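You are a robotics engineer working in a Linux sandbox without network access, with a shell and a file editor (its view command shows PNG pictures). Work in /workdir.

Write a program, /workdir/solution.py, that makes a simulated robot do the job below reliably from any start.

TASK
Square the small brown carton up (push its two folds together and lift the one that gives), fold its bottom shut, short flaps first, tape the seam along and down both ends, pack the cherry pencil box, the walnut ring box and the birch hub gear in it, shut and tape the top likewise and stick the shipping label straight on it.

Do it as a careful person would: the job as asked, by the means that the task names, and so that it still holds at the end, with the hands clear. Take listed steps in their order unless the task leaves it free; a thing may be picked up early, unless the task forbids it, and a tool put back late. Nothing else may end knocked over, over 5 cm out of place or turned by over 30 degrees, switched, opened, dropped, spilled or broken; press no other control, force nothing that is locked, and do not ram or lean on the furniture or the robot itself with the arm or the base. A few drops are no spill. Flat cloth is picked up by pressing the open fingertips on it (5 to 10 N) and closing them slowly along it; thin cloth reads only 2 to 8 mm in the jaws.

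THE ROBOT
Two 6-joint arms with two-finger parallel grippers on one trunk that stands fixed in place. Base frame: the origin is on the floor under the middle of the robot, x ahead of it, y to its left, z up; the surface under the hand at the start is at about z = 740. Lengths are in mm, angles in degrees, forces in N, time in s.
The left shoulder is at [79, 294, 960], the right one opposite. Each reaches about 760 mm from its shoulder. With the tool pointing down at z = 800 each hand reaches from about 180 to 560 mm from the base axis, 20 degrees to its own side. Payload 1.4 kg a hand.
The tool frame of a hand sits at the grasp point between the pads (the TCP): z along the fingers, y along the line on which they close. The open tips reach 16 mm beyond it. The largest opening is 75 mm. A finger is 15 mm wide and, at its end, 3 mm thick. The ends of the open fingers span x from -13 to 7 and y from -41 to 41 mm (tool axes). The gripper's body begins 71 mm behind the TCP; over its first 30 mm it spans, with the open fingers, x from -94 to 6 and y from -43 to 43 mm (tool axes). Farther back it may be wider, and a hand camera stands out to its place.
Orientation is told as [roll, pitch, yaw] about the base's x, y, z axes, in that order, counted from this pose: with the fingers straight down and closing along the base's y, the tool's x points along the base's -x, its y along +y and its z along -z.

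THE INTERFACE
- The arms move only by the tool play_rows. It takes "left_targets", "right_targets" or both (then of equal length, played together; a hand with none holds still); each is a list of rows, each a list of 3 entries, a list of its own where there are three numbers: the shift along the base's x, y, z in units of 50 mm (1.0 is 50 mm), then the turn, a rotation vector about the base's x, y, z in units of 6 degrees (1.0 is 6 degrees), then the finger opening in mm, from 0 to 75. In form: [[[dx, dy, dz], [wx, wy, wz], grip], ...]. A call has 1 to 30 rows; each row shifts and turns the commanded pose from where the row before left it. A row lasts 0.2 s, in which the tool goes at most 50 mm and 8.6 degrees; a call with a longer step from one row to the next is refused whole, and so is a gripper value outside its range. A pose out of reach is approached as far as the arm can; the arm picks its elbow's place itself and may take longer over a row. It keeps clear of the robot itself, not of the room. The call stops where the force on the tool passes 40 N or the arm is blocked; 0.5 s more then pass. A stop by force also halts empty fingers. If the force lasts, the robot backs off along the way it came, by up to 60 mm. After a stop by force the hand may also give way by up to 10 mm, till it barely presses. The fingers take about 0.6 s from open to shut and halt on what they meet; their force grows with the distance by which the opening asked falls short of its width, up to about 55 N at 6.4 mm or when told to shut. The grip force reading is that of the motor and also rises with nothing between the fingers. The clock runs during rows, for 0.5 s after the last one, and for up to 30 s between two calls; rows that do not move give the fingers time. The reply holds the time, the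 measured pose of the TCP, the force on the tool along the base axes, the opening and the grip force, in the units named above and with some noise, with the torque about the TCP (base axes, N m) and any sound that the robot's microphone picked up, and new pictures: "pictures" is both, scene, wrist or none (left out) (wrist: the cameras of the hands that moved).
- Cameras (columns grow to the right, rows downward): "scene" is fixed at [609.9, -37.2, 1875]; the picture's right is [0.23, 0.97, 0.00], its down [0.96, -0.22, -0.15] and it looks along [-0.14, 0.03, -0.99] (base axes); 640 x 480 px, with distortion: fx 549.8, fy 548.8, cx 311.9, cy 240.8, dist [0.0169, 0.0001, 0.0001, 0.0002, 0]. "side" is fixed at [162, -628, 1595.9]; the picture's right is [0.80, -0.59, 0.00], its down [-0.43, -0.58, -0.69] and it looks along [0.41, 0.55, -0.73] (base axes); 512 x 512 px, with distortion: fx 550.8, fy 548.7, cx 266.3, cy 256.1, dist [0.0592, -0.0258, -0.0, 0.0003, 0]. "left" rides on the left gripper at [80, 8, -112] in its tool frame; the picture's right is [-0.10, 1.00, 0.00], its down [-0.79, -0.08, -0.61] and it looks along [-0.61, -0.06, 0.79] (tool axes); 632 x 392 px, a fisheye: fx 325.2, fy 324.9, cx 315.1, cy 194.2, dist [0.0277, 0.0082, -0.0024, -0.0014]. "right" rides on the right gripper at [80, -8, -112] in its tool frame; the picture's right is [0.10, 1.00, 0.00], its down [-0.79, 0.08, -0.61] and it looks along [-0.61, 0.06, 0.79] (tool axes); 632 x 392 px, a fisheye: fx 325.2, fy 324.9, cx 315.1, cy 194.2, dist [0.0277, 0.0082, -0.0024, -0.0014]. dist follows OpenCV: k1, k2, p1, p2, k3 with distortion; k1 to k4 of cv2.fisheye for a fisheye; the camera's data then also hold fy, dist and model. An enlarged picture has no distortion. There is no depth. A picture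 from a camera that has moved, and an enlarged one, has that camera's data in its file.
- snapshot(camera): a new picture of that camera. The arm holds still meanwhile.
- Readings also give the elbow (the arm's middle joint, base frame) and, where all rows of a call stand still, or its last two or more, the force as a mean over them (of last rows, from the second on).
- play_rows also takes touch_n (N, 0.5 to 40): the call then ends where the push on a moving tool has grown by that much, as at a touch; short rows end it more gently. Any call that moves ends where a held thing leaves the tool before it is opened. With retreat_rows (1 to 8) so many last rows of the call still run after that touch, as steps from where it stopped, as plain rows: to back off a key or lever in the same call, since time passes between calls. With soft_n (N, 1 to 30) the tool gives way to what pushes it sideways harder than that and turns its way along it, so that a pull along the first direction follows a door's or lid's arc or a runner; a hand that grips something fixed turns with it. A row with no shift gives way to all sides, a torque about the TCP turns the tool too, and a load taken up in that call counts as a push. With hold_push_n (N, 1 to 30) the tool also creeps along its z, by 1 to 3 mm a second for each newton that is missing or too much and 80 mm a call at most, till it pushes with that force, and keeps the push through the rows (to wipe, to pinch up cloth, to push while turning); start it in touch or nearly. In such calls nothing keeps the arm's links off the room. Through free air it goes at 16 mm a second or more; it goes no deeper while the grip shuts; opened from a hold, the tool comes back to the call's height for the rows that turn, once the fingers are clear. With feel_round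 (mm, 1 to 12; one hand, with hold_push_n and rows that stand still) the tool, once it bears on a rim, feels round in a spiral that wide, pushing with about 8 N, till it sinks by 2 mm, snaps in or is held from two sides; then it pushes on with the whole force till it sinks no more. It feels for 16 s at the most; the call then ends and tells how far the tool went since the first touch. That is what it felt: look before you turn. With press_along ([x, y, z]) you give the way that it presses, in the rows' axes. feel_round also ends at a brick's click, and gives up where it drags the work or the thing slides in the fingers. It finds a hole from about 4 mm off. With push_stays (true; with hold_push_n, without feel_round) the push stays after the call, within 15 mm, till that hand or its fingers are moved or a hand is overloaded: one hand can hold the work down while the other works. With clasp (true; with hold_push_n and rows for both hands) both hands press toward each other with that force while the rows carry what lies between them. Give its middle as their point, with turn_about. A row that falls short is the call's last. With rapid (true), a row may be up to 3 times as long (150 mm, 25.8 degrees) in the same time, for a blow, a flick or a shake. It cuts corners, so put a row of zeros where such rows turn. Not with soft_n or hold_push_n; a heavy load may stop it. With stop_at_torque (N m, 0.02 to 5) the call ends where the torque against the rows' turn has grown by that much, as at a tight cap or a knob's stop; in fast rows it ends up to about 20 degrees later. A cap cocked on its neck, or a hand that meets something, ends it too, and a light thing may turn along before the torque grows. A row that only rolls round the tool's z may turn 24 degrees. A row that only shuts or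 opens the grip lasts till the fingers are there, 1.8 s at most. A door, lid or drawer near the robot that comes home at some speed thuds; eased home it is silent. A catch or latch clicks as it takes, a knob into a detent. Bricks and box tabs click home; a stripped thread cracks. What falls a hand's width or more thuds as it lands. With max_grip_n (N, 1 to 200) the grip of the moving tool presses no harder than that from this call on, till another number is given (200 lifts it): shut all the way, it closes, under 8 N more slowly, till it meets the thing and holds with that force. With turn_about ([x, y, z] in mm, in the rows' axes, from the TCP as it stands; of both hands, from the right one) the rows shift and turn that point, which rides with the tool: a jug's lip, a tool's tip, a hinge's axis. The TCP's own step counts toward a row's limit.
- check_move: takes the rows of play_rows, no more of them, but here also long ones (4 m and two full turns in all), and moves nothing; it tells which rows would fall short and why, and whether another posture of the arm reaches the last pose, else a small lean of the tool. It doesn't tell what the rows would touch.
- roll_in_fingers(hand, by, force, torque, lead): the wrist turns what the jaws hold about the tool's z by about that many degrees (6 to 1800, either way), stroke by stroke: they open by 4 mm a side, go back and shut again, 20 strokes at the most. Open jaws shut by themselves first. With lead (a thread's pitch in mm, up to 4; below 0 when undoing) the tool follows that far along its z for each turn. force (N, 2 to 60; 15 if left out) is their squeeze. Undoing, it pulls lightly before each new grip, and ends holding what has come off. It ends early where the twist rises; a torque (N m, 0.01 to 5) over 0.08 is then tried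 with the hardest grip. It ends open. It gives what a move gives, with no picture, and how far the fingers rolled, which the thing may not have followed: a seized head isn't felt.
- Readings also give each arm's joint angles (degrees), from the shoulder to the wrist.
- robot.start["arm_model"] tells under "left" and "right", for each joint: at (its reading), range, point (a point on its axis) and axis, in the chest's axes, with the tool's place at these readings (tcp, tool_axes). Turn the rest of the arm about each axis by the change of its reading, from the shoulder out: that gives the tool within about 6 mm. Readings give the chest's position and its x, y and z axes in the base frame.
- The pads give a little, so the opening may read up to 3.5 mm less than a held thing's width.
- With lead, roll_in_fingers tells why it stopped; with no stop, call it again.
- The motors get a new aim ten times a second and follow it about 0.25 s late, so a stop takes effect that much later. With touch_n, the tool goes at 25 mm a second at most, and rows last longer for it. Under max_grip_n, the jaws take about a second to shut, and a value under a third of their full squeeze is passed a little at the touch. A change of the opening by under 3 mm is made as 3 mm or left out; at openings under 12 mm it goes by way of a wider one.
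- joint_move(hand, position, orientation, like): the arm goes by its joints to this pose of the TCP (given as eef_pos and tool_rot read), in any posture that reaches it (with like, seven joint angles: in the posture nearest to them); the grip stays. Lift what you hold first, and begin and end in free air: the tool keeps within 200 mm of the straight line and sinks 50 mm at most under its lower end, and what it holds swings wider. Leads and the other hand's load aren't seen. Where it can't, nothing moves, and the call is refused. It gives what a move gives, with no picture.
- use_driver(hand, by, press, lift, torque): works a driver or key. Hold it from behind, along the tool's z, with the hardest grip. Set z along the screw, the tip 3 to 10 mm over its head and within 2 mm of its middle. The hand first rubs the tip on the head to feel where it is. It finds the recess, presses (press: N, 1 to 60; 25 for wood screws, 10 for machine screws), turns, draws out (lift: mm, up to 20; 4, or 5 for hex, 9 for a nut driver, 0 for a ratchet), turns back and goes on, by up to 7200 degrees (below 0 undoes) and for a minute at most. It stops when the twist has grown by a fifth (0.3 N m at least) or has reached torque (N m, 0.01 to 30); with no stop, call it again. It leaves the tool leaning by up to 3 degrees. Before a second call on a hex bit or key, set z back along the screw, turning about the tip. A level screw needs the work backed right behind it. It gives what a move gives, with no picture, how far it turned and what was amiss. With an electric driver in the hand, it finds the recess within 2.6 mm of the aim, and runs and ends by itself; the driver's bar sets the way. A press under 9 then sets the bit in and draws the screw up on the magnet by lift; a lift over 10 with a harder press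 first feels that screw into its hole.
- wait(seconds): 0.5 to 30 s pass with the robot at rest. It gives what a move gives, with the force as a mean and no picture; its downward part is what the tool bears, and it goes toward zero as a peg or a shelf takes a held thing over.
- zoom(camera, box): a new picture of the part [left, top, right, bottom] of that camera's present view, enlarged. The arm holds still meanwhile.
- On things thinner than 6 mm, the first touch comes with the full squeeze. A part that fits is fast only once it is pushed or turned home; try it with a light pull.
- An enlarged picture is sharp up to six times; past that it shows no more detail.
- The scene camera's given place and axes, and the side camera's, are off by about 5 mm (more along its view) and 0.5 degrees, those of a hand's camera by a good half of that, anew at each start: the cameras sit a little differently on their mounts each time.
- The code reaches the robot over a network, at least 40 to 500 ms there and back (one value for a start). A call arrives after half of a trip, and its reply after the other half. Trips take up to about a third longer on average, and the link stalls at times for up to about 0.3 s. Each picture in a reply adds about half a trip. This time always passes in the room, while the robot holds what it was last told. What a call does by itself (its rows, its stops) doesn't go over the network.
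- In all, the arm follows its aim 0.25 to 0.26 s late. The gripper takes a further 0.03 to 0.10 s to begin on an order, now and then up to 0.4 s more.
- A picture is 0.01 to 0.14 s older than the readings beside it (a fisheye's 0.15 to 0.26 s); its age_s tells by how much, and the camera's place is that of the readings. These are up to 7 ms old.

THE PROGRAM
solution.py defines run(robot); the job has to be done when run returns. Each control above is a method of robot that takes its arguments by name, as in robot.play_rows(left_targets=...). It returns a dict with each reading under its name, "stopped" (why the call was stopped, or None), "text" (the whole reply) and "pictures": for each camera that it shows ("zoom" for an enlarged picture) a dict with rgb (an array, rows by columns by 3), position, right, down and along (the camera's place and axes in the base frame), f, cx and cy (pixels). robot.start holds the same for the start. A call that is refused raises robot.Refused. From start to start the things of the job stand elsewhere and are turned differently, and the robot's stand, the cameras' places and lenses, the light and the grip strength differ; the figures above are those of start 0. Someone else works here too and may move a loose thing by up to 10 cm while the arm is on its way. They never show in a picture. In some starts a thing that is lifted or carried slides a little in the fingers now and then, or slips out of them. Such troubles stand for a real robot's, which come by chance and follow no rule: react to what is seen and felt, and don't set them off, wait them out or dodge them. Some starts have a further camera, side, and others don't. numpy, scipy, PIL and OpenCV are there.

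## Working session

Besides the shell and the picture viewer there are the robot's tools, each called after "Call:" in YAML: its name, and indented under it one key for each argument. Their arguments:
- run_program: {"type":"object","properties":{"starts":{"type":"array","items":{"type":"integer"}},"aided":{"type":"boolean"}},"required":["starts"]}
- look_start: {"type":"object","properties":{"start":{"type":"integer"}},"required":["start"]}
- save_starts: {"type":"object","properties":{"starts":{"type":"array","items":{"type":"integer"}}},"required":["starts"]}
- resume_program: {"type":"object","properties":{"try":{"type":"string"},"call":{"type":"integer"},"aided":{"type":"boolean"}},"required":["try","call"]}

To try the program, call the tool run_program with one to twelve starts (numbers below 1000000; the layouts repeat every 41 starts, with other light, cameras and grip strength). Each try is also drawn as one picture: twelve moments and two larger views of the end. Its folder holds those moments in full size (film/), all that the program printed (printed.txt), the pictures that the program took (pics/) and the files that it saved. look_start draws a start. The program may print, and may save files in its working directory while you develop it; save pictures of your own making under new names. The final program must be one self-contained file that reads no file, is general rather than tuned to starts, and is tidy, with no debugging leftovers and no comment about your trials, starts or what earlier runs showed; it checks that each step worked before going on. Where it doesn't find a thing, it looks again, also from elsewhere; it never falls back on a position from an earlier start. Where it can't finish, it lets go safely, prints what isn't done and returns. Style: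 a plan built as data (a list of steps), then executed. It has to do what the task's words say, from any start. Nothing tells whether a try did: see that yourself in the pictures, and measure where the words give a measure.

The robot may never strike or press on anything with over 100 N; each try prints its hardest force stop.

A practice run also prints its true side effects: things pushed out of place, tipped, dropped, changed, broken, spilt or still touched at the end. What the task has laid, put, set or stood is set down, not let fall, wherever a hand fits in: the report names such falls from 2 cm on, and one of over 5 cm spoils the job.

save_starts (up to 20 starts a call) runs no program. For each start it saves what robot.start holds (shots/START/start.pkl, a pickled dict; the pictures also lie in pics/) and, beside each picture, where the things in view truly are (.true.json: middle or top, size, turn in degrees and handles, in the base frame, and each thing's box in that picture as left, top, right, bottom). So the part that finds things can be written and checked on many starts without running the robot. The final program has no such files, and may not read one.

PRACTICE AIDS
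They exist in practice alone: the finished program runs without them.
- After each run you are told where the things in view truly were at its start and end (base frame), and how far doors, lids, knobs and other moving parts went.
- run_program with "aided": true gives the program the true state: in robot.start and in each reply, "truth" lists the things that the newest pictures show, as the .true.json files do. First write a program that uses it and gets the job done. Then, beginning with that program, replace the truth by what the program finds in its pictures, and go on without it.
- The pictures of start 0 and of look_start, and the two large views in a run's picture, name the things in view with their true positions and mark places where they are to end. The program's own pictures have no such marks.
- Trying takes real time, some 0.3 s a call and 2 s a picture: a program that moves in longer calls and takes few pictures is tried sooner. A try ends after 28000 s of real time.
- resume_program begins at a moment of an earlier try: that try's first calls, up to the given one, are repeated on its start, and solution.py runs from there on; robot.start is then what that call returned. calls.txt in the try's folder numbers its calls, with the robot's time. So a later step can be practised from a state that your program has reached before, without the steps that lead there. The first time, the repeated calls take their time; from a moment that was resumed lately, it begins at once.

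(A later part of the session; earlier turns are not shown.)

```bash
cd /workdir; cat src/k_label.py src/f_form.py
```

```text
# ----------------------------------------------------------------------------- the label

def on_label(middle, yaw, along, up, pitch, swing, side):
    """The fingers on a label's end. It lies along the heading yaw, and slopes down from them by the pitch."""
    ahead, across = cos(pitch) * heading(yaw) - sin(pitch) * Z, heading(yaw + 90)
    return At(middle + along * heading(yaw) + up * Z,
              aim(cos(swing) * ahead + sin(swing) * across, side * (cos(swing) * across - sin(swing) * ahead)), None, STILL)


def peeling(place, pitch, *hold):
    """The way to the label's free end on the feeder, and from there up with it."""
    def at(along, up, steeper):
        return on_label(LABEL.model(place)[0].c, place[2], along, up, pitch + steeper, *hold)

    return [backed(at(-44, 25, 7), 60, 34), backed(at(-44, 0, 0), 35), at(-44, 0, 0), at(-34, 30, 7), at(-18, 65, 17), at(-18, 130, 17)]


def laying(box, across, turned, pitch, *hold):
    """The way down with the hanging label: its far end lands first and stays, the rest follows. Then the way out."""
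    def at(along, up):
        return on_label(box.at(0, across, BOARD / 2), box.yaw + turned, along, up, pitch, *hold)

    lands, ends = 100 * sin(pitch + 13), 25 * sin(pitch) - 4
    heights = 150, lands + 15, lands - 5, (lands + ends) / 2, ends + 10, ends
    return [at(57 - np.sqrt(100 ** 2 - min(up, lands) ** 2), up) for up in heights] + [at(-75, ends + 4), at(-90, 70)]


def ways_with_label(job):
    """The easiest way to hold the label that serves both to take it and to lay it."""
    def best(path, blocks, options):
        return max((min(job.ease(RIGHT, path(*option), 30, blocks), 8) - 0.1 * abs(option[-3] - 26), option) for option in options)

    ways = []
    for hold in itertools.product(range(-40, 41, 10), (-1, 1)):
        taking = best(lambda *o: peeling(job.places[LABEL], *o), job.blocks(LABEL), [(pitch, *hold) for pitch in (7, 14, 21, 28, 35, 42)])
        setting = best(lambda *o: laying(job.box, *o), job.things() + job.walls(),
                       [(*where, pitch, *hold) for where in itertools.product((-35, 35), (0, 180)) for pitch in (23, 30, 37, 44)])
        ways.append((min(taking[0], setting[0]) - abs(hold[0]) / 30, taking[1], setting[1]))
    if max(ways)[0] < -12:
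        raise Fault('the label is out of reach')
    return max(ways)[1:]


def take_label(job):
    """Pinches the label's free end and peels it off; it is too thin to feel, so the feeder must be seen empty."""
    job.find_box(free=HANDS, shear=2)
    taking, job.setting = ways_with_label(job)
    job.go(right=peeling(job.places[LABEL], *taking)[0])
    for k, speed in ((1, 15), (2, 6)):
        job.move(speed, right=peeling(job.find(LABEL, RIGHT), *taking)[k])
        job.rig.settle(RIGHT)
    feeder = job.places[LABEL]
    path = peeling(feeder, *taking)
    job.move(rows=5, right=At(grip=0))
    job.move(6, right=path[3:5])
    job.move(15, right=path[5])
    job.rig.show('label', [RIGHT]); job.rig.seen(); job.rig.dlook(RIGHT, 0, 0, 'label')
    pitch, swing, side = taking
    job.right.cargo = np.array([(*(TIP + out * vec(-side * sin(swing), 0, cos(swing))), 42) for out in (25, 65)])
    job.go(right=laying(job.box, *job.setting)[0])
    seen = job.fit_thing([job.eyes.look(around=LABEL.model(feeder)[0].c, size=350)], LABEL, 0.7)
    found, job.places[LABEL] = job.places[LABEL], feeder
    if seen and norm(found - feeder) < 20:
        raise Fault('the fingers missed the label')


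def lay_label(job):
    job.go(right=laying(job.box, *job.setting)[0])
    path = laying(job.find_box(RIGHT, shear=2), *job.setting)
    job.move(10, right=path[1])
    job.rig.settle(RIGHT)
    job.move(5, right=path[2:6])
    job.right.cargo = None
    job.move(rows=4, right=raised(path[5], 3, 10))
    job.move(5, right=path[6])
    job.move(10, right=path[7])
    job.park(RIGHT)
    job.label = vec(*job.box.at(0, job.setting[0])[:2], job.box.yaw)


def press_label(job):
    """Finds the label on the carton and presses it on all along with two fingertips."""
    def model(place):
        return [lying(*place, (114, 76, 0.4), job.box.at(0, 0, BOARD / 2)[2])]

    def fits(views):
        guesses = [search([view], model, [job.label + a * Z for a in range(-30, 31, 6)], grid(50, 5), paleness, 5)[1] for view in views]
        found = job.eyes.locate(views, model, guesses, (8, 8, 5), kind=paleness)
        job.label = job.label if found is None else found
        return found is not None

    def dab(along, up, force=0):
        u = heading(wrap(job.label[2], 180))
        return At(model(job.label)[0].c + along * u + up * Z, aim(tan(25) * np.cross(Z, u) - Z, -np.cross(Z, u)), 14, -force * Z)

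    job.seek('label', fits, model(job.label)[0].c, 330, (), [RIGHT])
    job.go(right=dab(-38, 60))
    for along in (-38, 0, 38):
        job.move(15, right=dab(along, 20))
        job.move(5, right=dab(along, 2))
        job.move(rows=4, right=dab(along, 0, 8)); job.rig.show('dab', [RIGHT]); job.rig.seen()
        job.move(rows=3, right=dab(along, 20))
    job.move(right=dab(38, 70))
    job.park(RIGHT)
    job.seek('label', fits, model(job.label)[0].c, 330, (), [RIGHT])
    askew = wrap(job.label[2] - job.find_box(free=HANDS, shear=2).yaw, 180)
    print(f'The label is {abs(askew):.1f} degrees off straight.')

# ----------------------------------------------------------------------------- forming the carton

FORMING = 410, 0, -75                                   # where the tube is stood to be squared
OPENED = 14                                             # from this angle on a finger fits into the lying tube


def on_flat(hand, place, point, up=0, push=STILL):
    """The shut fingertips on a point of the flat carton, leaning as far as the arm's reach asks."""
    p = vec(*place[:2], TABLE + 10 + up) + turn(place[2] * Z) @ point
    way = p - vec(60, 300 * SIDE[hand], p[2])
    return At(p, tool(yaw_of(way), np.interp(norm(way), (250, 400, 680), (-10, 12, 48))), 0, push)


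def next_stroke(job):
    """Places that bring the flat carton nearer to its goal, past the things around it; none once it is there."""
    now = job.box.numbers[:3]
    off = (job.opening_place - now) * (1, 1, 0) + wrap(job.opening_place[2] - now[2]) * Z
    room = job.room(FLAT_CARTON.balls, now)
    if (np.abs(off) < (11, 15, 5)).all():
        return []
    steps = np.array([off * LEVEL + aside + a * np.clip(off[2], -42, 42) * Z for aside in grid(90, 15) for a in np.linspace(0, 1, 7)])
    parts = np.linspace(0, 1, 7)
    least = np.min([job.room(FLAT_CARTON.balls, now + t * steps) for t in parts[1:]], 0)
    cost = norm((off - steps) * (1, 1, 4)) + 20 * np.maximum(min(room, job.room(FLAT_CARTON.balls, now + off), 15) - 2 - least, 0)
    return [now + t * steps[cost.argmin()] for t in parts]


def slide_flat(job):
    """Slides the flat carton under the fingertips of both hands to where it can be opened."""
    def touching(place, *how):
        line = heading(-90 - (places[0][2] + places[-1][2]) / 2)
        return {hand: on_flat(hand, place, -SIDE[hand] * line / np.abs(line / (145, 98, 1)).max(), *how) for hand in HANDS}

    def dragging(before, place):
        ways = {hand: at.p - touching(before)[hand].p for hand, at in touching(place).items()}
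        return {hand: At(at.p, at.R, push=4 * ways[hand] / max(norm(ways[hand]), 2) - 7 * Z) for hand, at in touching(place).items()}

    for _ in range(8):
        if not (places := next_stroke(job)):
            return
        if norm(job.approach(lambda box: touching(box.numbers[:3], 70)).numbers[:3] - places[0]) > 12:
            continue
        job.move(15, **touching(places[0], 15))
        job.move(5, **touching(places[0]))
        job.move(rows=4, **touching(places[0], 0, -7 * Z)); job.rig.show('pressed')
        job.move(10, **together(*map(dragging, places, places[1:]))); job.rig.show('slid')
        for _ in range(2):
            lags = {hand: (at.p - job.arms[hand].now.p) * LEVEL for hand, at in touching(places[-1]).items()}
            if max(map(norm, lags.values())) > 6:
                job.move(10, **{hand: At(job.arms[hand].goal.p + np.clip(lag, -20, 20)) for hand, lag in lags.items()}); job.rig.show('more')
        job.move(rows=3, **touching(places[-1]))
        job.move(15, **touching(places[-1], 70))
        job.box = flat_box(*places[-1])
        job.park(*HANDS)
        job.find_box(*HANDS, free=HANDS)
    raise Fault('the flat carton does not follow the fingers')


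def at_fold(box, hand, out, up):
    """The shut fingers beyond one fold of the flat carton, their flat side toward it."""
    inward, lean = SIDE[hand] * box.u, 30 * (hand == LEFT)
    return At(box.middle * LEVEL - (186 + out) * inward + (TABLE + up) * Z, aim(tan(lean) * inward - Z, box.up), 0, STILL)


def open_flat(job):
    """Pushes the two folds together and lifts the right one, so that the carton opens into a tube."""
    def pressing(force):
        return At(foot, push=max(force - 7, 6) * u - 18 * Z)

    def lifting(angle, force=0, out=6):
        return At(corner + (out + WIDTH * cos(angle)) * u + (1 + WIDTH * sin(angle) - np.interp(angle, (10, 60), (0, 18))) * Z,
                  aim(-tan(np.interp(angle, (28, 70, 90), (0, 5, 20))) * u - Z, box.up), 0, -force * u)

    if job.box.shear > OPENED:
        return
    slide_flat(job)
    box = job.approach(lambda box: {hand: at_fold(box, hand, 20, 90) for hand in HANDS})
    job.move(**{hand: at_fold(box, hand, 20, 35) for hand in HANDS})
    if norm(job.find_box(*HANDS).middle - box.middle) > 20:
        raise Fault('the carton has been moved')
    box = job.box
    u, out = box.u, {LEFT: 10, RIGHT: 16}
    job.move(**{hand: at_fold(box, hand, out[hand], 12) for hand in HANDS})
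    job.move(3, rows=5, **{hand: [at_fold(box, hand, out[hand], -3), At(push=-5 * Z)] for hand in HANDS})
    for hand in HANDS:
        print('touch', hand, job.eyes.touched(hand, TABLE))
    foot = job.left.now.p
    job.move(8, rows=3, left=pressing(0), right=[at_fold(box, RIGHT, -4, 5), At(at_fold(box, RIGHT, -10, 5).p, push=-12 * u)])
    job.rig.show('pushed')
    job.rig.rest()
    corner = box.middle * LEVEL + TABLE * Z + ((job.right.now.p - box.middle) @ u - WIDTH - 3) * u
    angles = 2, 2.5, 3, 3.5, *np.arange(4, 9, 0.7), 11, 13, 16, *range(20, 86, 5)
    forces = np.interp(angles, (1.5, 4, 9, 16, 25, 35, 60, 75), (13, 29, 29, 22, 14, 10, 4, 2))
    job.move(left=[*map(pressing, forces)], right=[*map(lifting, angles, forces)])
    job.rig.show('up'); job.rig.seen()
    job.move(right=[*map(lifting, (70, 55, 40, 25)), lifting(20, out=46), raised(lifting(20, out=46), 110)])
    job.move(rows=3, left=At(push=STILL))
    job.move(left=At(job.left.goal.p - 25 * u + 110 * Z))
    middle = corner - (LENGTH - WIDTH * cos(26)) / 2 * u
    job.box = box.but(x=middle[0], y=middle[1], shear=26)
    if job.find_box(*HANDS, free=HANDS, shear=10).shear < OPENED:
        raise Fault('the carton stayed flat')


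def stand_on_flaps(job):
    """Pinches the upper bottom flap of the lying tube and swings the tube onto its top flaps."""
    def swinging(angle, way, up=0, grip=None, back=0):
        box, end = job.box, job.box.but(ON_FLAPS, **dict(zip(NUMBERS, FORMING)))
        u = heading(box.yaw + way * (end.yaw - box.yaw))
        rim = turn(-angle * u) @ np.cross(u, Z)
        hinge = (1 - way) * (box.crease(FAR)[0] - 40 * box.u) + way * (end.crease(FAR)[0] - 40 * end.u)
        hinge[2] = TABLE + (HEIGHT + FLAP) * sin(angle) + (5 + WIDTH * sin(box.shear)) * cos(angle) + up
        inward = -turn(-max(45 - angle, 0) * u) @ rim
        return At(hinge + 52 * rim - back * inward, aim(inward + tan(30) * u, -u), grip, STILL)

    job.park(RIGHT)
    job.approach(lambda box: {LEFT: swinging(0, 0, 50, 54, 22)}, shear=3)
    job.move(left=swinging(0, 0, -6, 54, 22))
    job.move(10, left=swinging(0, 0, -2, 54, -8))
    job.move(rows=5, left=swinging(0, 0, 18, 0, -4))
    job.rig.show('pinch')
    if job.left.width < 1.2:
        raise Fault('the fingers missed the bottom flap')
    job.move(20, left=[swinging(45, 0.1, 25), swinging(62, 0.6, 25), swinging(90, 1, 25)])
    job.move(8, left=swinging(90, 1, -1))
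    job.move(rows=3, left=At(grip=30))
    job.move(left=backed(job.left.goal, 80))
    job.box = job.box.but(ON_FLAPS, **dict(zip(NUMBERS, FORMING)))
    job.study_box([LEFT], 1, shear=5)


def on_diagonal(box, shear, out=0, up=0, force=0):
    """The sides of the shut fingers on the two sharp corners of the standing tube."""
    diagonal, poses = unit(LENGTH * box.u + WIDTH * box.s), {}
    ahead = cos(52) * np.cross(Z, diagonal) - sin(52) * Z
    half = np.hypot(LENGTH + WIDTH * cos(shear), WIDTH * sin(shear)) / 2
    for hand in HANDS:
        inward = SIDE[hand] * diagonal
        poses[hand] = At(box.middle - (half + 5 + out) * inward + 30 * ahead + up * Z,
                         aim(ahead + tan(17) * inward, np.cross(diagonal, -ahead)), 0, force * inward)
    return poses


def square_up(job):
    """Squeezes the long diagonal past square, so far that the tube springs back square."""
    shear = 145
    for attempt in range(4):
        box = job.approach(lambda box: on_diagonal(box, box.shear, 45, 60), shear=4)
        job.move(**on_diagonal(box, box.shear, 25))
        job.move(8, **together(on_diagonal(box, box.shear, 3),
                               *(on_diagonal(box, a, force=3) for a in np.linspace(box.shear + 15, shear, 4))))
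        job.rig.show('squeezed'); job.rig.seen()
        job.move(10, **together(on_diagonal(box, 100), on_diagonal(box, 80, 25)))
        job.move(**on_diagonal(box, 80, 45, 110))
        job.box = box.but(yaw=yaw_of(LENGTH * box.u + WIDTH * box.s) - atan2(WIDTH, LENGTH), shear=96)
        box = job.find_box(*HANDS, shear=10)
        if box.shear > 93:
            return
        shear += 98 - box.shear
    raise Fault('the carton does not stay square')
```

Call:
run_program:
  starts: [44,46,49,51,55,58,61,64,69,72,77,79]
  aided: true

```text
start 44: the program ran to its end; ended at 1471 s after 824 calls; force stops 0; side effects: none; picture: runs/097_start44/film.png
truly, at the start (base frame, mm): cherry pencil box middle [276.0, 434.0, 757.0], turned -144.0 degrees; small brown carton inside top [365.0, -25.0, 818.0], turned -108.0 degrees; walnut ring box middle [281.0, 162.0, 760.0], turned -30.0 degrees; birch hub gear middle [506.0, 142.0, 754.0], turned 6.0 degrees; shipping label middle [536.0, -362.0, 815.0], turned -112.0 degrees; red tape gun middle [374.0, -519.0, 769.0], turned 9.0 degrees; small brown carton left bottom flap middle [337.0, 20.0, 748.0], turned to 0.0 degrees (shut 90.0, open 0.0); small brown carton front bottom flap middle [323.0, -12.0, 742.0], turned to 0.0 degrees (shut 90.0, open 0.0); small brown carton right wall middle [352.0, -215.0, 744.0], turned to 2.0 degrees (shut 90.0, open 0.0); small brown carton left wall middle [418.0, -5.0, 748.0], turned to 2.0 degrees (shut 90.0, open 0.0); small brown carton right bottom flap middle [271.0, -189.0, 744.0], turned to -0.0 degrees (shut 90.0, open 0.0); small brown carton right top flap middle [433.0, -241.0, 744.0], turned to -0.0 degrees (shut 90.0, open 0.0);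 label feeder middle [560.0, -372.0, 777.0], turned -112.0 degrees; small brown carton back wall middle [363.0, -182.0, 751.0], turned to 178.0 degrees (shut 90.0, open 0.0); small brown carton back bottom flap middle [278.0, -155.0, 751.0], turned to 0.0 degrees (shut 90.0, open 0.0); small brown carton back top flap middle [447.0, -208.0, 751.0], turned to 0.0 degrees (shut 90.0, open 0.0)
truly, at the end (base frame, mm): small brown carton middle [477.0, 10.0, 792.0], turned -40.0 degrees; cherry pencil box middle [435.0, -89.0, 764.0], turned 141.0 degrees; small brown carton inside top [428.0, -49.0, 748.0], turned -40.0 degrees; walnut ring box middle [462.0, -35.0, 766.0], turned 133.0 degrees; birch hub gear middle [507.0, -72.0, 761.0], turned -40.0 degrees; shipping label middle [408.0, -82.0, 845.0], turned -131.0 degrees; red tape gun middle [370.0, -525.0, 769.0], turned 22.0 degrees; small brown carton back top flap middle [407.0, -82.0, 843.0], turned to 90.1 degrees (shut 90.0, open 0.0); small brown carton back wall middle [382.0, -111.0, 792.0], turned to 92.0 degrees (shut 90.0, open 0.0); small brown carton right top flap middle [485.0, -98.0, 839.0], turned to 89.9 degrees (shut 90.0, open 0.0); label feeder middle [560.0, -372.0, 777.0], turned -112.0 degrees; small brown carton right wall middle [515.0, -122.0, 792.0], turned to 88.0 degrees (shut 90.0, open 0.0); small brown carton left top flap middle [374.0, -2.0, 838.0], turned to 91.2 degrees (shut 90.0, open 0.0); small brown carton front top flap middle [452.0, -19.0, 843.0], turned to 90.2 degrees (shut 90.0, open 0.0); small brown carton left wall middle [344.0, 21.0, 792.0], turned to 88.0 degrees (shut 90.0, open 0.0); small brown carton back bottom flap middle [407.0, -82.0, 742.0],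 turned to 90.0 degrees (shut 90.0, open 0.0)
truly, parts that move: small brown carton left bottom flap turns from 90 (shut) to 0 (open) degrees: 0 at the start, -5.8 to 166.2 on the way, 89.7 at the end; small brown carton front bottom flap turns from 90 (shut) to 0 (open) degrees: 0 at the start, -6.4 to 90.3 on the way, 90 at the end; small brown carton right wall turns from 90 (shut) to 0 (open) degrees: 2 at the start, 2 to 135 on the way, 88 at the end; small brown carton left wall turns from 90 (shut) to 0 (open) degrees: 2 at the start, 2 to 135 on the way, 88 at the end; small brown carton right bottom flap turns from 90 (shut) to 0 (open) degrees: -0 at the start, -5.4 to 103.3 on the way, 89.7 at the end; small brown carton right top flap turns from 90 (shut) to 0 (open) degrees: -0 at the start, -1.7 to 103.9 on the way, 89.9 at the end; small brown carton back wall turns from 90 (shut) to 0 (open) degrees: 178 at the start, 45 to 178 on the way, 92 at the end; small brown carton back bottom flap turns from 90 (shut) to 0 (open) degrees: 0 at the start, -21.4 to 90.3 on the way, 90 at the end

start 46: the program ran to its end; ended at 1256 s after 817 calls; force stops 1, the hardest at 40 N; side effects: order label is still touched; picture: runs/097_start46/film.png
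truly, at the start (base frame, mm): cherry pencil box middle [311.0, 231.0, 757.0], turned 133.0 degrees; small brown carton inside top [359.0, -48.0, 818.0], turned -82.0 degrees; walnut ring box middle [244.0, 106.0, 760.0], turned 24.0 degrees; birch hub gear middle [506.0, 179.0, 754.0], turned -45.0 degrees; shipping label middle [509.0, -378.0, 815.0], turned -66.0 degrees; small brown carton front bottom flap middle [315.0, -54.0, 742.0], turned to 0.0 degrees (shut 90.0, open 0.0); small brown carton back bottom flap middle [336.0, -203.0, 751.0], turned to 0.0 degrees (shut 90.0, open 0.0); small brown carton left bottom flap middle [314.0, -19.0, 748.0], turned to 0.0 degrees (shut 90.0, open 0.0); small brown carton back wall middle [424.0, -190.0, 751.0], turned to 178.0 degrees (shut 90.0, open 0.0); small brown carton left wall middle [398.0, -7.0, 748.0], turned to 2.0 degrees (shut 90.0, open 0.0); small brown carton right bottom flap middle [345.0, -237.0, 744.0], turned to -0.0 degrees (shut 90.0, open 0.0); small brown carton right wall middle [429.0, -225.0, 744.0], turned to 2.0 degrees (shut 90.0, open 0.0); small brown carton front top flap middle [491.0, -29.0, 742.0], turned to 0.0 degrees (shut 90.0, open 0.0); small brown carton left top flap middle [482.0, 5.0, 748.0], turned to 0.0 degrees (shut 90.0, open 0.0); small brown carton back top flap middle [512.0, -177.0, 751.0], turned to 0.0 degrees (shut 90.0, open 0.0); small brown carton right top flap middle [513.0, -212.0, 744.0], turned to -0.0 degrees (shut 90.0, open 0.0)
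truly, at the end (base frame, mm): small brown carton middle [476.0, 13.0, 792.0], turned -39.0 degrees; cherry pencil box middle [429.0, -93.0, 764.0], turned 146.0 degrees; small brown carton inside top [428.0, -47.0, 748.0], turned -39.0 degrees; walnut ring box middle [454.0, -31.0, 763.0], turned -128.0 degrees; birch hub gear middle [504.0, -67.0, 761.0], turned -160.0 degrees; shipping label middle [327.0, -380.0, 1011.0], turned -63.0 degrees; label feeder middle [533.0, -368.0, 777.0], turned -66.0 degrees; small brown carton back top flap middle [409.0, -81.0, 843.0], turned to 90.1 degrees (shut 90.0, open 0.0); small brown carton back wall middle [385.0, -111.0, 792.0], turned to 92.4 degrees (shut 90.0, open 0.0); small brown carton right top flap middle [487.0, -96.0, 839.0], turned to 90.0 degrees (shut 90.0, open 0.0); red tape gun middle [419.0, -549.0, 769.0], turned 5.0 degrees; small brown carton right wall middle [518.0, -119.0, 792.0], turned to 87.6 degrees (shut 90.0, open 0.0); small brown carton left top flap middle [374.0, -2.0, 839.0], turned to 90.0 degrees (shut 90.0, open 0.0); small brown carton front top flap middle [452.0, -17.0, 843.0], turned to 90.3 degrees (shut 90.0, open 0.0); small brown carton back bottom flap middle [409.0, -81.0, 742.0], turned to 90.0 degrees (shut 90.0, open 0.0); small brown carton left wall middle [343.0, 21.0, 792.0], turned to 87.6 degrees (shut 90.0, open 0.0)
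truly, parts that move: small brown carton front bottom flap turns from 90 (shut) to 0 (open) degrees: 0 at the start, -6.8 to 90.3 on the way, 90 at the end; small brown carton back bottom flap turns from 90 (shut) to 0 (open) degrees: 0 at the start, -24 to 90.3 on the way, 90 at the end; small brown carton left bottom flap turns from 90 (shut) to 0 (open) degrees: 0 at the start, -6.3 to 165.5 on the way, 89.7 at the end; small brown carton back wall turns from 90 (shut) to 0 (open) degrees: 178 at the start, 45 to 178 on the way, 92.4 at the end; small brown carton left wall turns from 90 (shut) to 0 (open) degrees: 2 at the start, 2 to 135 on the way, 87.6 at the end; small brown carton right bottom flap turns from 90 (shut) to 0 (open) degrees: -0 at the start, -5.6 to 100.9 on the way, 89.7 at the end; small brown carton right wall turns from 90 (shut) to 0 (open) degrees: 2 at the start, 2 to 135 on the way, 87.6 at the end; small brown carton front top flap turns from 90 (shut) to 0 (open) degrees: 0 at the start, -2 to 90.3 on the way, 90.3 at the end

start 49: the program ran to its end; ended at 451 s after 234 calls; force stops 0; side effects: none; picture: runs/097_start49/film.png
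truly, at the start (base frame, mm): small brown carton middle [472.0, 98.0, 742.0], turned -81.0 degrees; cherry pencil box middle [526.0, 416.0, 757.0], turned -50.0 degrees; small brown carton inside top [428.0, 91.0, 818.0], turned -81.0 degrees; walnut ring box middle [428.0, 280.0, 760.0], turned 1.0 degrees; birch hub gear middle [625.0, 263.0, 754.0], turned -1.0 degrees; shipping label middle [689.0, -297.0, 815.0], turned -65.0 degrees; small brown carton left bottom flap middle [383.0, 120.0, 748.0], turned to 0.0 degrees (shut 90.0, open 0.0); small brown carton back bottom flap middle [408.0, -64.0, 751.0], turned to 0.0 degrees (shut 90.0, open 0.0); small brown carton front bottom flap middle [384.0, 84.0, 742.0], turned to 0.0 degrees (shut 90.0, open 0.0); small brown carton right bottom flap middle [417.0, -98.0, 744.0], turned to -0.0 degrees (shut 90.0, open 0.0); small brown carton left wall middle [467.0, 133.0, 748.0], turned to 2.0 degrees (shut 90.0, open 0.0); small brown carton back wall middle [496.0, -50.0, 751.0], turned to 178.0 degrees (shut 90.0, open 0.0); small brown carton left top flap middle [551.0, 146.0, 748.0], turned to 0.0 degrees (shut 90.0, open 0.0); small brown carton right wall middle [501.0, -85.0, 744.0], turned to 2.0 degrees (shut 90.0, open 0.0); small brown carton front top flap middle [560.0, 112.0, 742.0], turned to 0.0 degrees (shut 90.0, open 0.0); small brown carton back top flap middle [583.0, -36.0, 751.0], turned to 0.0 degrees (shut 90.0, open 0.0)
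truly, at the end (base frame, mm): small brown carton middle [440.0, 38.0, 742.0], turned -83.0 degrees; cherry pencil box middle [526.0, 416.0, 757.0], turned -50.0 degrees; small brown carton inside top [396.0, 32.0, 818.0], turned -83.0 degrees; walnut ring box middle [420.0, 319.0, 760.0], turned 0.0 degrees; birch hub gear middle [625.0, 263.0, 754.0], turned -1.0 degrees; shipping label middle [689.0, -297.0, 815.0], turned -65.0 degrees; red tape gun middle [496.0, -421.0, 769.0], turned 3.0 degrees; small brown carton right bottom flap middle [379.0, -156.0, 744.0], turned to -0.0 degrees (shut 90.0, open 0.0); small brown carton back bottom flap middle [371.0, -122.0, 751.0], turned to 0.3 degrees (shut 90.0, open 0.0); small brown carton right wall middle [464.0, -146.0, 744.0], turned to 2.0 degrees (shut 90.0, open 0.0); small brown carton back wall middle [459.0, -111.0, 751.0], turned to 178.0 degrees (shut 90.0, open 0.0); small brown carton left bottom flap middle [351.0, 62.0, 748.0], turned to 0.1 degrees (shut 90.0, open 0.0); small brown carton right top flap middle [548.0, -135.0, 744.0], turned to -0.0 degrees (shut 90.0, open 0.0); small brown carton left wall middle [436.0, 73.0, 748.0], turned to 2.0 degrees (shut 90.0, open 0.0); small brown carton back top flap middle [547.0, -99.0, 751.0], turned to 0.3 degrees (shut 90.0, open 0.0)
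truly, parts that move: small brown carton left bottom flap turns from 90 (shut) to 0 (open) degrees: 0 at the start, 0 to 0.1 on the way, 0.1 at the end; small brown carton back bottom flap turns from 90 (shut) to 0 (open) degrees: 0 at the start, 0 to 0.3 on the way, 0.3 at the end; small brown carton front bottom flap turns from 90 (shut) to 0 (open) degrees: 0 at the start, 0 to 0.1 on the way, 0 at the end; small brown carton right bottom flap turns from 90 (shut) to 0 (open) degrees: -0 at the start, -0 to -0 on the way, -0 at the end; small brown carton left wall turns from 90 (shut) to 0 (open) degrees: 2 at the start, 2 to 5.6 on the way, 2 at the end; small brown carton back wall turns from 90 (shut) to 0 (open) degrees: 178 at the start, 174.4 to 178 on the way, 178 at the end; small brown carton left top flap turns from 90 (shut) to 0 (open) degrees: 0 at the start, 0 to 0.1 on the way, 0.1 at the end; small brown carton right wall turns from 90 (shut) to 0 (open) degrees: 2 at the start, 2 to 5.6 on the way, 2 at the end

start 51: the program ran to its end; ended at 1352 s after 812 calls; force stops 0; side effects: none; picture: runs/097_start51/film.png
truly, at the start (base frame, mm): small brown carton middle [433.0, 91.0, 742.0], turned -72.0 degrees; cherry pencil box middle [580.0, 334.0, 757.0], turned 60.0 degrees; small brown carton inside top [391.0, 77.0, 818.0], turned -72.0 degrees; walnut ring box middle [396.0, 323.0, 760.0], turned -106.0 degrees; birch hub gear middle [654.0, 104.0, 754.0], turned 83.0 degrees; shipping label middle [621.0, -342.0, 815.0], turned -75.0 degrees; small brown carton back bottom flap middle [396.0, -79.0, 751.0], turned to 0.0 degrees (shut 90.0, open 0.0); small brown carton front bottom flap middle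 [349.0, 63.0, 742.0], turned to 0.0 degrees (shut 90.0, open 0.0); small brown carton left bottom flap middle [341.0, 98.0, 748.0], turned to 0.0 degrees (shut 90.0, open 0.0); small brown carton left wall middle [422.0, 124.0, 748.0], turned to 2.0 degrees (shut 90.0, open 0.0); small brown carton left top flap middle [503.0, 151.0, 748.0], turned to 0.0 degrees (shut 90.0, open 0.0); small brown carton back wall middle [481.0, -51.0, 751.0], turned to 178.0 degrees (shut 90.0, open 0.0); small brown carton front top flap middle [517.0, 119.0, 742.0], turned to 0.0 degrees (shut 90.0, open 0.0); small brown carton back top flap middle [565.0, -23.0, 751.0], turned to 0.0 degrees (shut 90.0, open 0.0)
truly, at the end (base frame, mm): small brown carton middle [451.0, 8.0, 792.0], turned -51.0 degrees; cherry pencil box middle [390.0, -73.0, 764.0], turned -50.0 degrees; small brown carton inside top [391.0, -40.0, 748.0], turned -51.0 degrees; walnut ring box middle [423.0, -17.0, 763.0], turned 125.0 degrees; birch hub gear middle [460.0, -68.0, 761.0], turned 70.0 degrees; shipping label middle [365.0, -65.0, 845.0], turned -142.0 degrees; small brown carton right top flap middle [437.0, -94.0, 839.0], turned to 89.9 degrees (shut 90.0, open 0.0); small brown carton back top flap middle [358.0, -60.0, 843.0], turned to 90.1 degrees (shut 90.0, open 0.0); small brown carton right wall middle [460.0, -125.0, 792.0], turned to 92.1 degrees (shut 90.0, open 0.0); small brown carton back wall middle [328.0, -84.0, 792.0], turned to 87.9 degrees (shut 90.0, open 0.0); small brown carton left top flap middle [342.0, 19.0, 839.0], turned to 90.2 degrees (shut 90.0, open 0.0); red tape gun middle [518.0, -529.0, 769.0], turned 35.0 degrees; small brown carton left wall middle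 [319.0, 49.0, 792.0], turned to 92.1 degrees (shut 90.0, open 0.0); small brown carton front top flap middle [421.0, -16.0, 843.0], turned to 90.2 degrees (shut 90.0, open 0.0); small brown carton back bottom flap middle [358.0, -60.0, 742.0], turned to 90.0 degrees (shut 90.0, open 0.0); label feeder middle [647.0, -336.0, 777.0], turned -75.0 degrees
truly, parts that move: small brown carton back bottom flap turns from 90 (shut) to 0 (open) degrees: 0 at the start, -23.1 to 90.3 on the way, 90 at the end; small brown carton front bottom flap turns from 90 (shut) to 0 (open) degrees: 0 at the start, -5.2 to 90.4 on the way, 90 at the end; small brown carton left bottom flap turns from 90 (shut) to 0 (open) degrees: 0 at the start, -5.8 to 165.3 on the way, 89.7 at the end; small brown carton left wall turns from 90 (shut) to 0 (open) degrees: 2 at the start, 2 to 135 on the way, 92.1 at the end; small brown carton left top flap turns from 90 (shut) to 0 (open) degrees: 0 at the start, -1.4 to 167.9 on the way, 90.2 at the end; small brown carton back wall turns from 90 (shut) to 0 (open) degrees: 178 at the start, 45 to 178 on the way, 87.9 at the end; small brown carton front top flap turns from 90 (shut) to 0 (open) degrees: 0 at the start, -0.3 to 90.3 on the way, 90.2 at the end; small brown carton back top flap turns from 90 (shut) to 0 (open) degrees: 0 at the start, -3.2 to 90.3 on the way, 90.1 at the end

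start 55: the program ran to its end; ended at 1155 s after 745 calls; force stops 0; side effects: none; picture: runs/097_start55/film.png
truly, at the start (base frame, mm): cherry pencil box middle [371.0, 183.0, 757.0], turned -153.0 degrees; small brown carton inside top [394.0, -20.0, 818.0], turned -92.0 degrees; walnut ring box middle [561.0, 190.0, 760.0], turned -82.0 degrees; birch hub gear middle [664.0, 93.0, 754.0], turned 156.0 degrees; shipping label middle [678.0, -480.0, 815.0], turned -113.0 degrees; small brown carton back bottom flap middle [345.0, -168.0, 751.0], turned to 0.0 degrees (shut 90.0, open 0.0); small brown carton right bottom flap middle [347.0, -203.0, 744.0], turned to -0.0 degrees (shut 90.0, open 0.0); small brown carton front bottom flap middle [350.0, -18.0, 742.0], turned to 0.0 degrees (shut 90.0, open 0.0); small brown carton back wall middle [433.0, -171.0, 751.0], turned to 178.0 degrees (shut 90.0, open 0.0); small brown carton left bottom flap middle [355.0, 17.0, 748.0], turned to 0.0 degrees (shut 90.0, open 0.0); small brown carton right wall middle [432.0, -206.0, 744.0], turned to 2.0 degrees (shut 90.0, open 0.0); small brown carton left wall middle [440.0, 14.0, 748.0], turned to 2.0 degrees (shut 90.0, open 0.0); small brown carton back top flap middle [522.0, -174.0, 751.0], turned to 0.0 degrees (shut 90.0, open 0.0); small brown carton right top flap middle [517.0, -209.0, 744.0], turned to -0.0 degrees (shut 90.0, open 0.0); small brown carton front top flap middle [527.0, -24.0, 742.0], turned to 0.0 degrees (shut 90.0, open 0.0); small brown carton left top flap middle [524.0, 11.0, 748.0], turned to 0.0 degrees (shut 90.0, open 0.0)
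truly, at the end (base frame, mm): small brown carton middle [483.0, 11.0, 792.0], turned -41.0 degrees; cherry pencil box middle [437.0, -86.0, 764.0], turned -42.0 degrees; small brown carton inside top [433.0, -46.0, 748.0], turned -41.0 degrees; walnut ring box middle [459.0, -31.0, 771.0], turned -134.0 degrees; birch hub gear middle [503.0, -65.0, 761.0], turned 136.0 degrees; shipping label middle [415.0, -77.0, 845.0], turned -131.0 degrees; small brown carton back top flap middle [410.0, -78.0, 843.0], turned to 90.1 degrees (shut 90.0, open 0.0); small brown carton back wall middle [385.0, -107.0, 792.0], turned to 91.3 degrees (shut 90.0, open 0.0); small brown carton right top flap middle [489.0, -97.0, 839.0], turned to 89.9 degrees (shut 90.0, open 0.0); red tape gun middle [428.0, -586.0, 769.0], turned 23.0 degrees; small brown carton right wall middle [518.0, -121.0, 792.0], turned to 88.7 degrees (shut 90.0, open 0.0); small brown carton left top flap middle [379.0, 1.0, 839.0], turned to 89.9 degrees (shut 90.0, open 0.0); small brown carton left wall middle [349.0, 26.0, 792.0], turned to 88.7 degrees (shut 90.0, open 0.0); small brown carton front top flap middle [458.0, -17.0, 843.0], turned to 90.2 degrees (shut 90.0, open 0.0); small brown carton back bottom flap middle [410.0, -78.0, 742.0], turned to 90.0 degrees (shut 90.0, open 0.0); small brown carton right bottom flap middle [489.0, -97.0, 745.0], turned to 89.7 degrees (shut 90.0, open 0.0)
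truly, parts that move: small brown carton back bottom flap turns from 90 (shut) to 0 (open) degrees: 0 at the start, -23.3 to 90.3 on the way, 90 at the end; small brown carton right bottom flap turns from 90 (shut) to 0 (open) degrees: -0 at the start, -5.5 to 105.9 on the way, 89.7 at the end; small brown carton front bottom flap turns from 90 (shut) to 0 (open) degrees: 0 at the start, -5 to 90.3 on the way, 90 at the end; small brown carton back wall turns from 90 (shut) to 0 (open) degrees: 178 at the start, 45 to 178 on the way, 91.3 at the end; small brown carton left bottom flap turns from 90 (shut) to 0 (open) degrees: 0 at the start, -5.8 to 165.6 on the way, 89.7 at the end; small brown carton right wall turns from 90 (shut) to 0 (open) degrees: 2 at the start, 2 to 135 on the way, 88.7 at the end; small brown carton left wall turns from 90 (shut) to 0 (open) degrees: 2 at the start, 2 to 135 on the way, 88.7 at the end; small brown carton back top flap turns from 90 (shut) to 0 (open) degrees: 0 at the start, -1.8 to 90.3 on the way, 90.1 at the end

start 58: the program ran to its end; ended at 1061 s after 645 calls; force stops 0; side effects: none; picture: runs/097_start58/film.png
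truly, at the start (base frame, mm): small brown carton middle [261.0, -61.0, 742.0], turned -67.0 degrees; cherry pencil box middle [424.0, 274.0, 757.0], turned 63.0 degrees; small brown carton inside top [220.0, -79.0, 818.0], turned -67.0 degrees; walnut ring box middle [506.0, 101.0, 760.0], turned -8.0 degrees; birch hub gear middle [395.0, 130.0, 754.0], turned -115.0 degrees; shipping label middle [557.0, -389.0, 815.0], turned -102.0 degrees; small brown carton back wall middle [320.0, -199.0, 751.0], turned to 178.0 degrees (shut 90.0, open 0.0); small brown carton right wall middle [334.0, -231.0, 744.0], turned to 2.0 degrees (shut 90.0, open 0.0); small brown carton back top flap middle [402.0, -164.0, 751.0], turned to 0.0 degrees (shut 90.0, open 0.0); small brown carton back bottom flap middle [239.0, -234.0, 751.0], turned to 0.0 degrees (shut 90.0, open 0.0); small brown carton right top flap middle [412.0, -198.0, 744.0], turned to -0.0 degrees (shut 90.0, open 0.0); small brown carton right bottom flap middle [256.0, -265.0, 744.0], turned to -0.0 degrees (shut 90.0, open 0.0); small brown carton left top flap middle [325.0, 5.0, 748.0], turned to 0.0 degrees (shut 90.0, open 0.0); small brown carton left wall middle [247.0, -29.0, 748.0], turned to 2.0 degrees (shut 90.0, open 0.0); small brown carton front top flap middle [343.0, -26.0, 742.0], turned to 0.0 degrees (shut 90.0, open 0.0); small brown carton left bottom flap middle [169.0, -62.0, 748.0], turned to 0.0 degrees (shut 90.0, open 0.0)
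truly, at the end (base frame, mm): small brown carton middle [564.0, 54.0, 792.0], turned -60.0 degrees; cherry pencil box middle [424.0, 319.0, 757.0], turned 0.0 degrees; small brown carton inside top [497.0, 16.0, 748.0], turned -60.0 degrees; walnut ring box middle [411.0, 410.0, 760.0], turned -84.0 degrees; birch hub gear middle [581.0, -33.0, 761.0], turned 75.0 degrees; shipping label middle [557.0, -389.0, 815.0], turned -102.0 degrees; small brown carton left top flap middle [442.0, 110.0, 877.0], turned to -0.8 degrees (shut 90.0, open 0.0); small brown carton left wall middle [443.0, 110.0, 792.0], turned to 87.5 degrees (shut 90.0, open 0.0); small brown carton back top flap middle [434.0, -28.0, 881.0], turned to 0.9 degrees (shut 90.0, open 0.0); red tape gun middle [392.0, -579.0, 769.0], turned 23.0 degrees; label feeder middle [582.0, -394.0, 777.0], turned -102.0 degrees; small brown carton right top flap middle [556.0, -85.0, 877.0], turned to -1.4 degrees (shut 90.0, open 0.0); small brown carton front top flap middle [564.0, 54.0, 881.0], turned to -1.0 degrees (shut 90.0, open 0.0); small brown carton back wall middle [434.0, -28.0, 792.0], turned to 92.5 degrees (shut 90.0, open 0.0); small brown carton left bottom flap middle [463.0, 77.0, 745.0], turned to 89.7 degrees (shut 90.0, open 0.0)
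truly, parts that move: small brown carton back wall turns from 90 (shut) to 0 (open) degrees: 178 at the start, 45 to 178 on the way, 92.5 at the end; small brown carton right wall turns from 90 (shut) to 0 (open) degrees: 2 at the start, 2 to 135 on the way, 87.5 at the end; small brown carton back top flap turns from 90 (shut) to 0 (open) degrees: 0 at the start, -2.9 to 9 on the way, 0.9 at the end; small brown carton back bottom flap turns from 90 (shut) to 0 (open) degrees: 0 at the start, -25.1 to 90.3 on the way, 90 at the end; small brown carton right top flap turns from 90 (shut) to 0 (open) degrees: -0 at the start, -2.2 to 1.4 on the way, -1.4 at the end; small brown carton right bottom flap turns from 90 (shut) to 0 (open) degrees: -0 at the start, -5.2 to 100.7 on the way, 89.7 at the end; small brown carton left top flap turns from 90 (shut) to 0 (open) degrees: 0 at the start, -1.4 to 0 on the way, -0.8 at the end; small brown carton left wall turns from 90 (shut) to 0 (open) degrees: 2 at the start, 2 to 135 on the way, 87.5 at the end

start 61: the program ran to its end; ended at 1402 s after 760 calls; force stops 0; side effects: none; picture: runs/097_start61/film.png
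truly, at the start (base frame, mm): small brown carton middle [345.0, 2.0, 742.0], turned -90.0 degrees; cherry pencil box middle [402.0, 336.0, 757.0], turned -5.0 degrees; small brown carton inside top [300.0, 2.0, 818.0], turned -90.0 degrees; walnut ring box middle [527.0, 273.0, 760.0], turned 154.0 degrees; birch hub gear middle [341.0, 204.0, 754.0], turned -171.0 degrees; shipping label middle [490.0, -383.0, 815.0], turned -90.0 degrees; small brown carton back wall middle [345.0, -148.0, 751.0], turned to 178.0 degrees (shut 90.0, open 0.0); small brown carton back bottom flap middle [256.0, -148.0, 751.0], turned to 0.0 degrees (shut 90.0, open 0.0); small brown carton right wall middle [345.0, -183.0, 744.0], turned to 2.0 degrees (shut 90.0, open 0.0); small brown carton back top flap middle [434.0, -148.0, 751.0], turned to 0.0 degrees (shut 90.0, open 0.0); small brown carton right bottom flap middle [260.0, -183.0, 744.0], turned to -0.0 degrees (shut 90.0, open 0.0); small brown carton front bottom flap middle [256.0, 2.0, 742.0], turned to 0.0 degrees (shut 90.0, open 0.0); small brown carton left wall middle [345.0, 37.0, 748.0], turned to 2.0 degrees (shut 90.0, open 0.0); small brown carton left bottom flap middle [260.0, 37.0, 748.0], turned to 0.0 degrees (shut 90.0, open 0.0); small brown carton right top flap middle [430.0, -183.0, 744.0], turned to -0.0 degrees (shut 90.0, open 0.0); small brown carton front top flap middle [434.0, 2.0, 742.0], turned to 0.0 degrees (shut 90.0, open 0.0)
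truly, at the end (base frame, mm): small brown carton middle [563.0, -57.0, 792.0], turned -64.0 degrees; cherry pencil box middle [483.0, -130.0, 764.0], turned -63.0 degrees; small brown carton inside top [494.0, -90.0, 748.0], turned -64.0 degrees; walnut ring box middle [530.0, -85.0, 765.0], turned 110.0 degrees; birch hub gear middle [557.0, -144.0, 761.0], turned 31.0 degrees; shipping label middle [528.0, -72.0, 845.0], turned 26.0 degrees; red tape gun middle [347.0, -505.0, 769.0], turned 19.0 degrees; label feeder middle [516.0, -383.0, 777.0], turned -90.0 degrees; small brown carton back top flap middle [461.0, -110.0, 843.0], turned to 89.9 degrees (shut 90.0, open 0.0); small brown carton right top flap middle [526.0, -159.0, 839.0], turned to 90.0 degrees (shut 90.0, open 0.0); small brown carton back wall middle [426.0, -127.0, 792.0], turned to 91.3 degrees (shut 90.0, open 0.0); small brown carton right wall middle [544.0, -193.0, 792.0], turned to 88.7 degrees (shut 90.0, open 0.0); small brown carton front top flap middle [529.0, -74.0, 843.0], turned to 90.3 degrees (shut 90.0, open 0.0); small brown carton left top flap middle [463.0, -25.0, 838.0], turned to 91.6 degrees (shut 90.0, open 0.0); small brown carton right bottom flap middle [526.0, -159.0, 745.0], turned to 89.7 degrees (shut 90.0, open 0.0); small brown carton back bottom flap middle [461.0, -110.0, 742.0], turned to 90.0 degrees (shut 90.0, open 0.0)
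truly, parts that move: small brown carton back wall turns from 90 (shut) to 0 (open) degrees: 178 at the start, 45 to 178 on the way, 91.3 at the end; small brown carton back bottom flap turns from 90 (shut) to 0 (open) degrees: 0 at the start, -22.3 to 90.3 on the way, 90 at the end; small brown carton right wall turns from 90 (shut) to 0 (open) degrees: 2 at the start, 2 to 135 on the way, 88.7 at the end; small brown carton back top flap turns from 90 (shut) to 0 (open) degrees: 0 at the start, -2 to 90.4 on the way, 89.9 at the end; small brown carton right bottom flap turns from 90 (shut) to 0 (open) degrees: -0 at the start, -5.4 to 100.4 on the way, 89.7 at the end; small brown carton front bottom flap turns from 90 (shut) to 0 (open) degrees: 0 at the start, -3.8 to 90.4 on the way, 90 at the end; small brown carton left wall turns from 90 (shut) to 0 (open) degrees: 2 at the start, 2 to 135 on the way, 88.7 at the end; small brown carton left bottom flap turns from 90 (shut) to 0 (open) degrees: 0 at the start, -5.8 to 165.7 on the way, 89.7 at the end

start 64: the program ran to its end; ended at 980 s after 487 calls; force stops 0; side effects: none; picture: runs/097_start64/film.png
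truly, at the start (base frame, mm): small brown carton middle [356.0, -48.0, 742.0], turned -119.0 degrees; cherry pencil box middle [373.0, 361.0, 757.0], turned 44.0 degrees; small brown carton inside top [317.0, -26.0, 818.0], turned -119.0 degrees; walnut ring box middle [372.0, 152.0, 760.0], turned -24.0 degrees; birch hub gear middle [502.0, 125.0, 754.0], turned 84.0 degrees; shipping label middle [522.0, -313.0, 815.0], turned -74.0 degrees; small brown carton back wall middle [285.0, -179.0, 751.0], turned to 178.0 degrees (shut 90.0, open 0.0); small brown carton back bottom flap middle [207.0, -137.0, 751.0], turned to 0.0 degrees (shut 90.0, open 0.0); small brown carton right wall middle [268.0, -210.0, 744.0], turned to 2.0 degrees (shut 90.0, open 0.0); small brown carton back top flap middle [363.0, -222.0, 751.0], turned to 0.0 degrees (shut 90.0, open 0.0); small brown carton left bottom flap middle [299.0, 24.0, 748.0], turned to 0.0 degrees (shut 90.0, open 0.0); small brown carton left wall middle [373.0, -17.0, 748.0], turned to 2.0 degrees (shut 90.0, open 0.0); small brown carton right bottom flap middle [193.0, -170.0, 744.0], turned to -0.0 degrees (shut 90.0, open 0.0); small brown carton front bottom flap middle [278.0, -5.0, 742.0], turned to 0.0 degrees (shut 90.0, open 0.0); small brown carton right top flap middle [343.0, -251.0, 744.0], turned to -0.0 degrees (shut 90.0, open 0.0); small brown carton front top flap middle [434.0, -90.0, 742.0], turned to 0.0 degrees (shut 90.0, open 0.0)
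truly, at the end (base frame, mm): small brown carton middle [370.0, -122.0, 866.0], turned -40.0 degrees; cherry pencil box middle [373.0, 361.0, 757.0], turned 44.0 degrees; small brown carton inside top [420.0, -63.0, 911.0], turned -40.0 degrees; walnut ring box middle [481.0, 322.0, 760.0], turned 90.0 degrees; birch hub gear middle [524.0, 425.0, 754.0], turned 91.0 degrees; shipping label middle [522.0, -313.0, 815.0], turned -74.0 degrees; small brown carton front bottom flap middle [395.0, -93.0, 917.0], turned to 90.1 degrees (shut 90.0, open 0.0); small brown carton right bottom flap middle [479.0, -112.0, 913.0], turned to 90.0 degrees (shut 90.0, open 0.0); red tape gun middle [421.0, -488.0, 769.0], turned 36.0 degrees; small brown carton right wall middle [508.0, -137.0, 866.0], turned to 87.6 degrees (shut 90.0, open 0.0); small brown carton left bottom flap middle [365.0, -19.0, 913.0], turned to 91.0 degrees (shut 90.0, open 0.0); label feeder middle [547.0, -306.0, 777.0], turned -74.0 degrees; small brown carton back bottom flap middle [449.0, -38.0, 917.0], turned to 90.3 degrees (shut 90.0, open 0.0); small brown carton front top flap middle [371.0, -122.0, 778.0], turned to 0.7 degrees (shut 90.0, open 0.0); small brown carton left wall middle [337.0, 7.0, 866.0], turned to 87.6 degrees (shut 90.0, open 0.0); small brown carton right top flap middle [507.0, -137.0, 782.0], turned to 0.8 degrees (shut 90.0, open 0.0)
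truly, parts that move: small brown carton back wall turns from 90 (shut) to 0 (open) degrees: 178 at the start, 45 to 178 on the way, 92.4 at the end; small brown carton back bottom flap turns from 90 (shut) to 0 (open) degrees: 0 at the start, -25.7 to 90.3 on the way, 90.3 at the end; small brown carton right wall turns from 90 (shut) to 0 (open) degrees: 2 at the start, 2 to 135 on the way, 87.6 at the end; small brown carton back top flap turns from 90 (shut) to 0 (open) degrees: 0 at the start, -2.4 to 8.6 on the way, 0.3 at the end; small brown carton left bottom flap turns from 90 (shut) to 0 (open) degrees: 0 at the start, -6 to 167.3 on the way, 91 at the end; small brown carton left wall turns from 90 (shut) to 0 (open) degrees: 2 at the start, 2 to 135 on the way, 87.6 at the end; small brown carton right bottom flap turns from 90 (shut) to 0 (open) degrees: -0 at the start, -5.6 to 100.9 on the way, 90 at the end; small brown carton front bottom flap turns from 90 (shut) to 0 (open) degrees: 0 at the start, -5.9 to 90.4 on the way, 90.1 at the end

start 69: the program ran to its end; ended at 1224 s after 781 calls; force stops 0; side effects: none; picture: runs/097_start69/film.png
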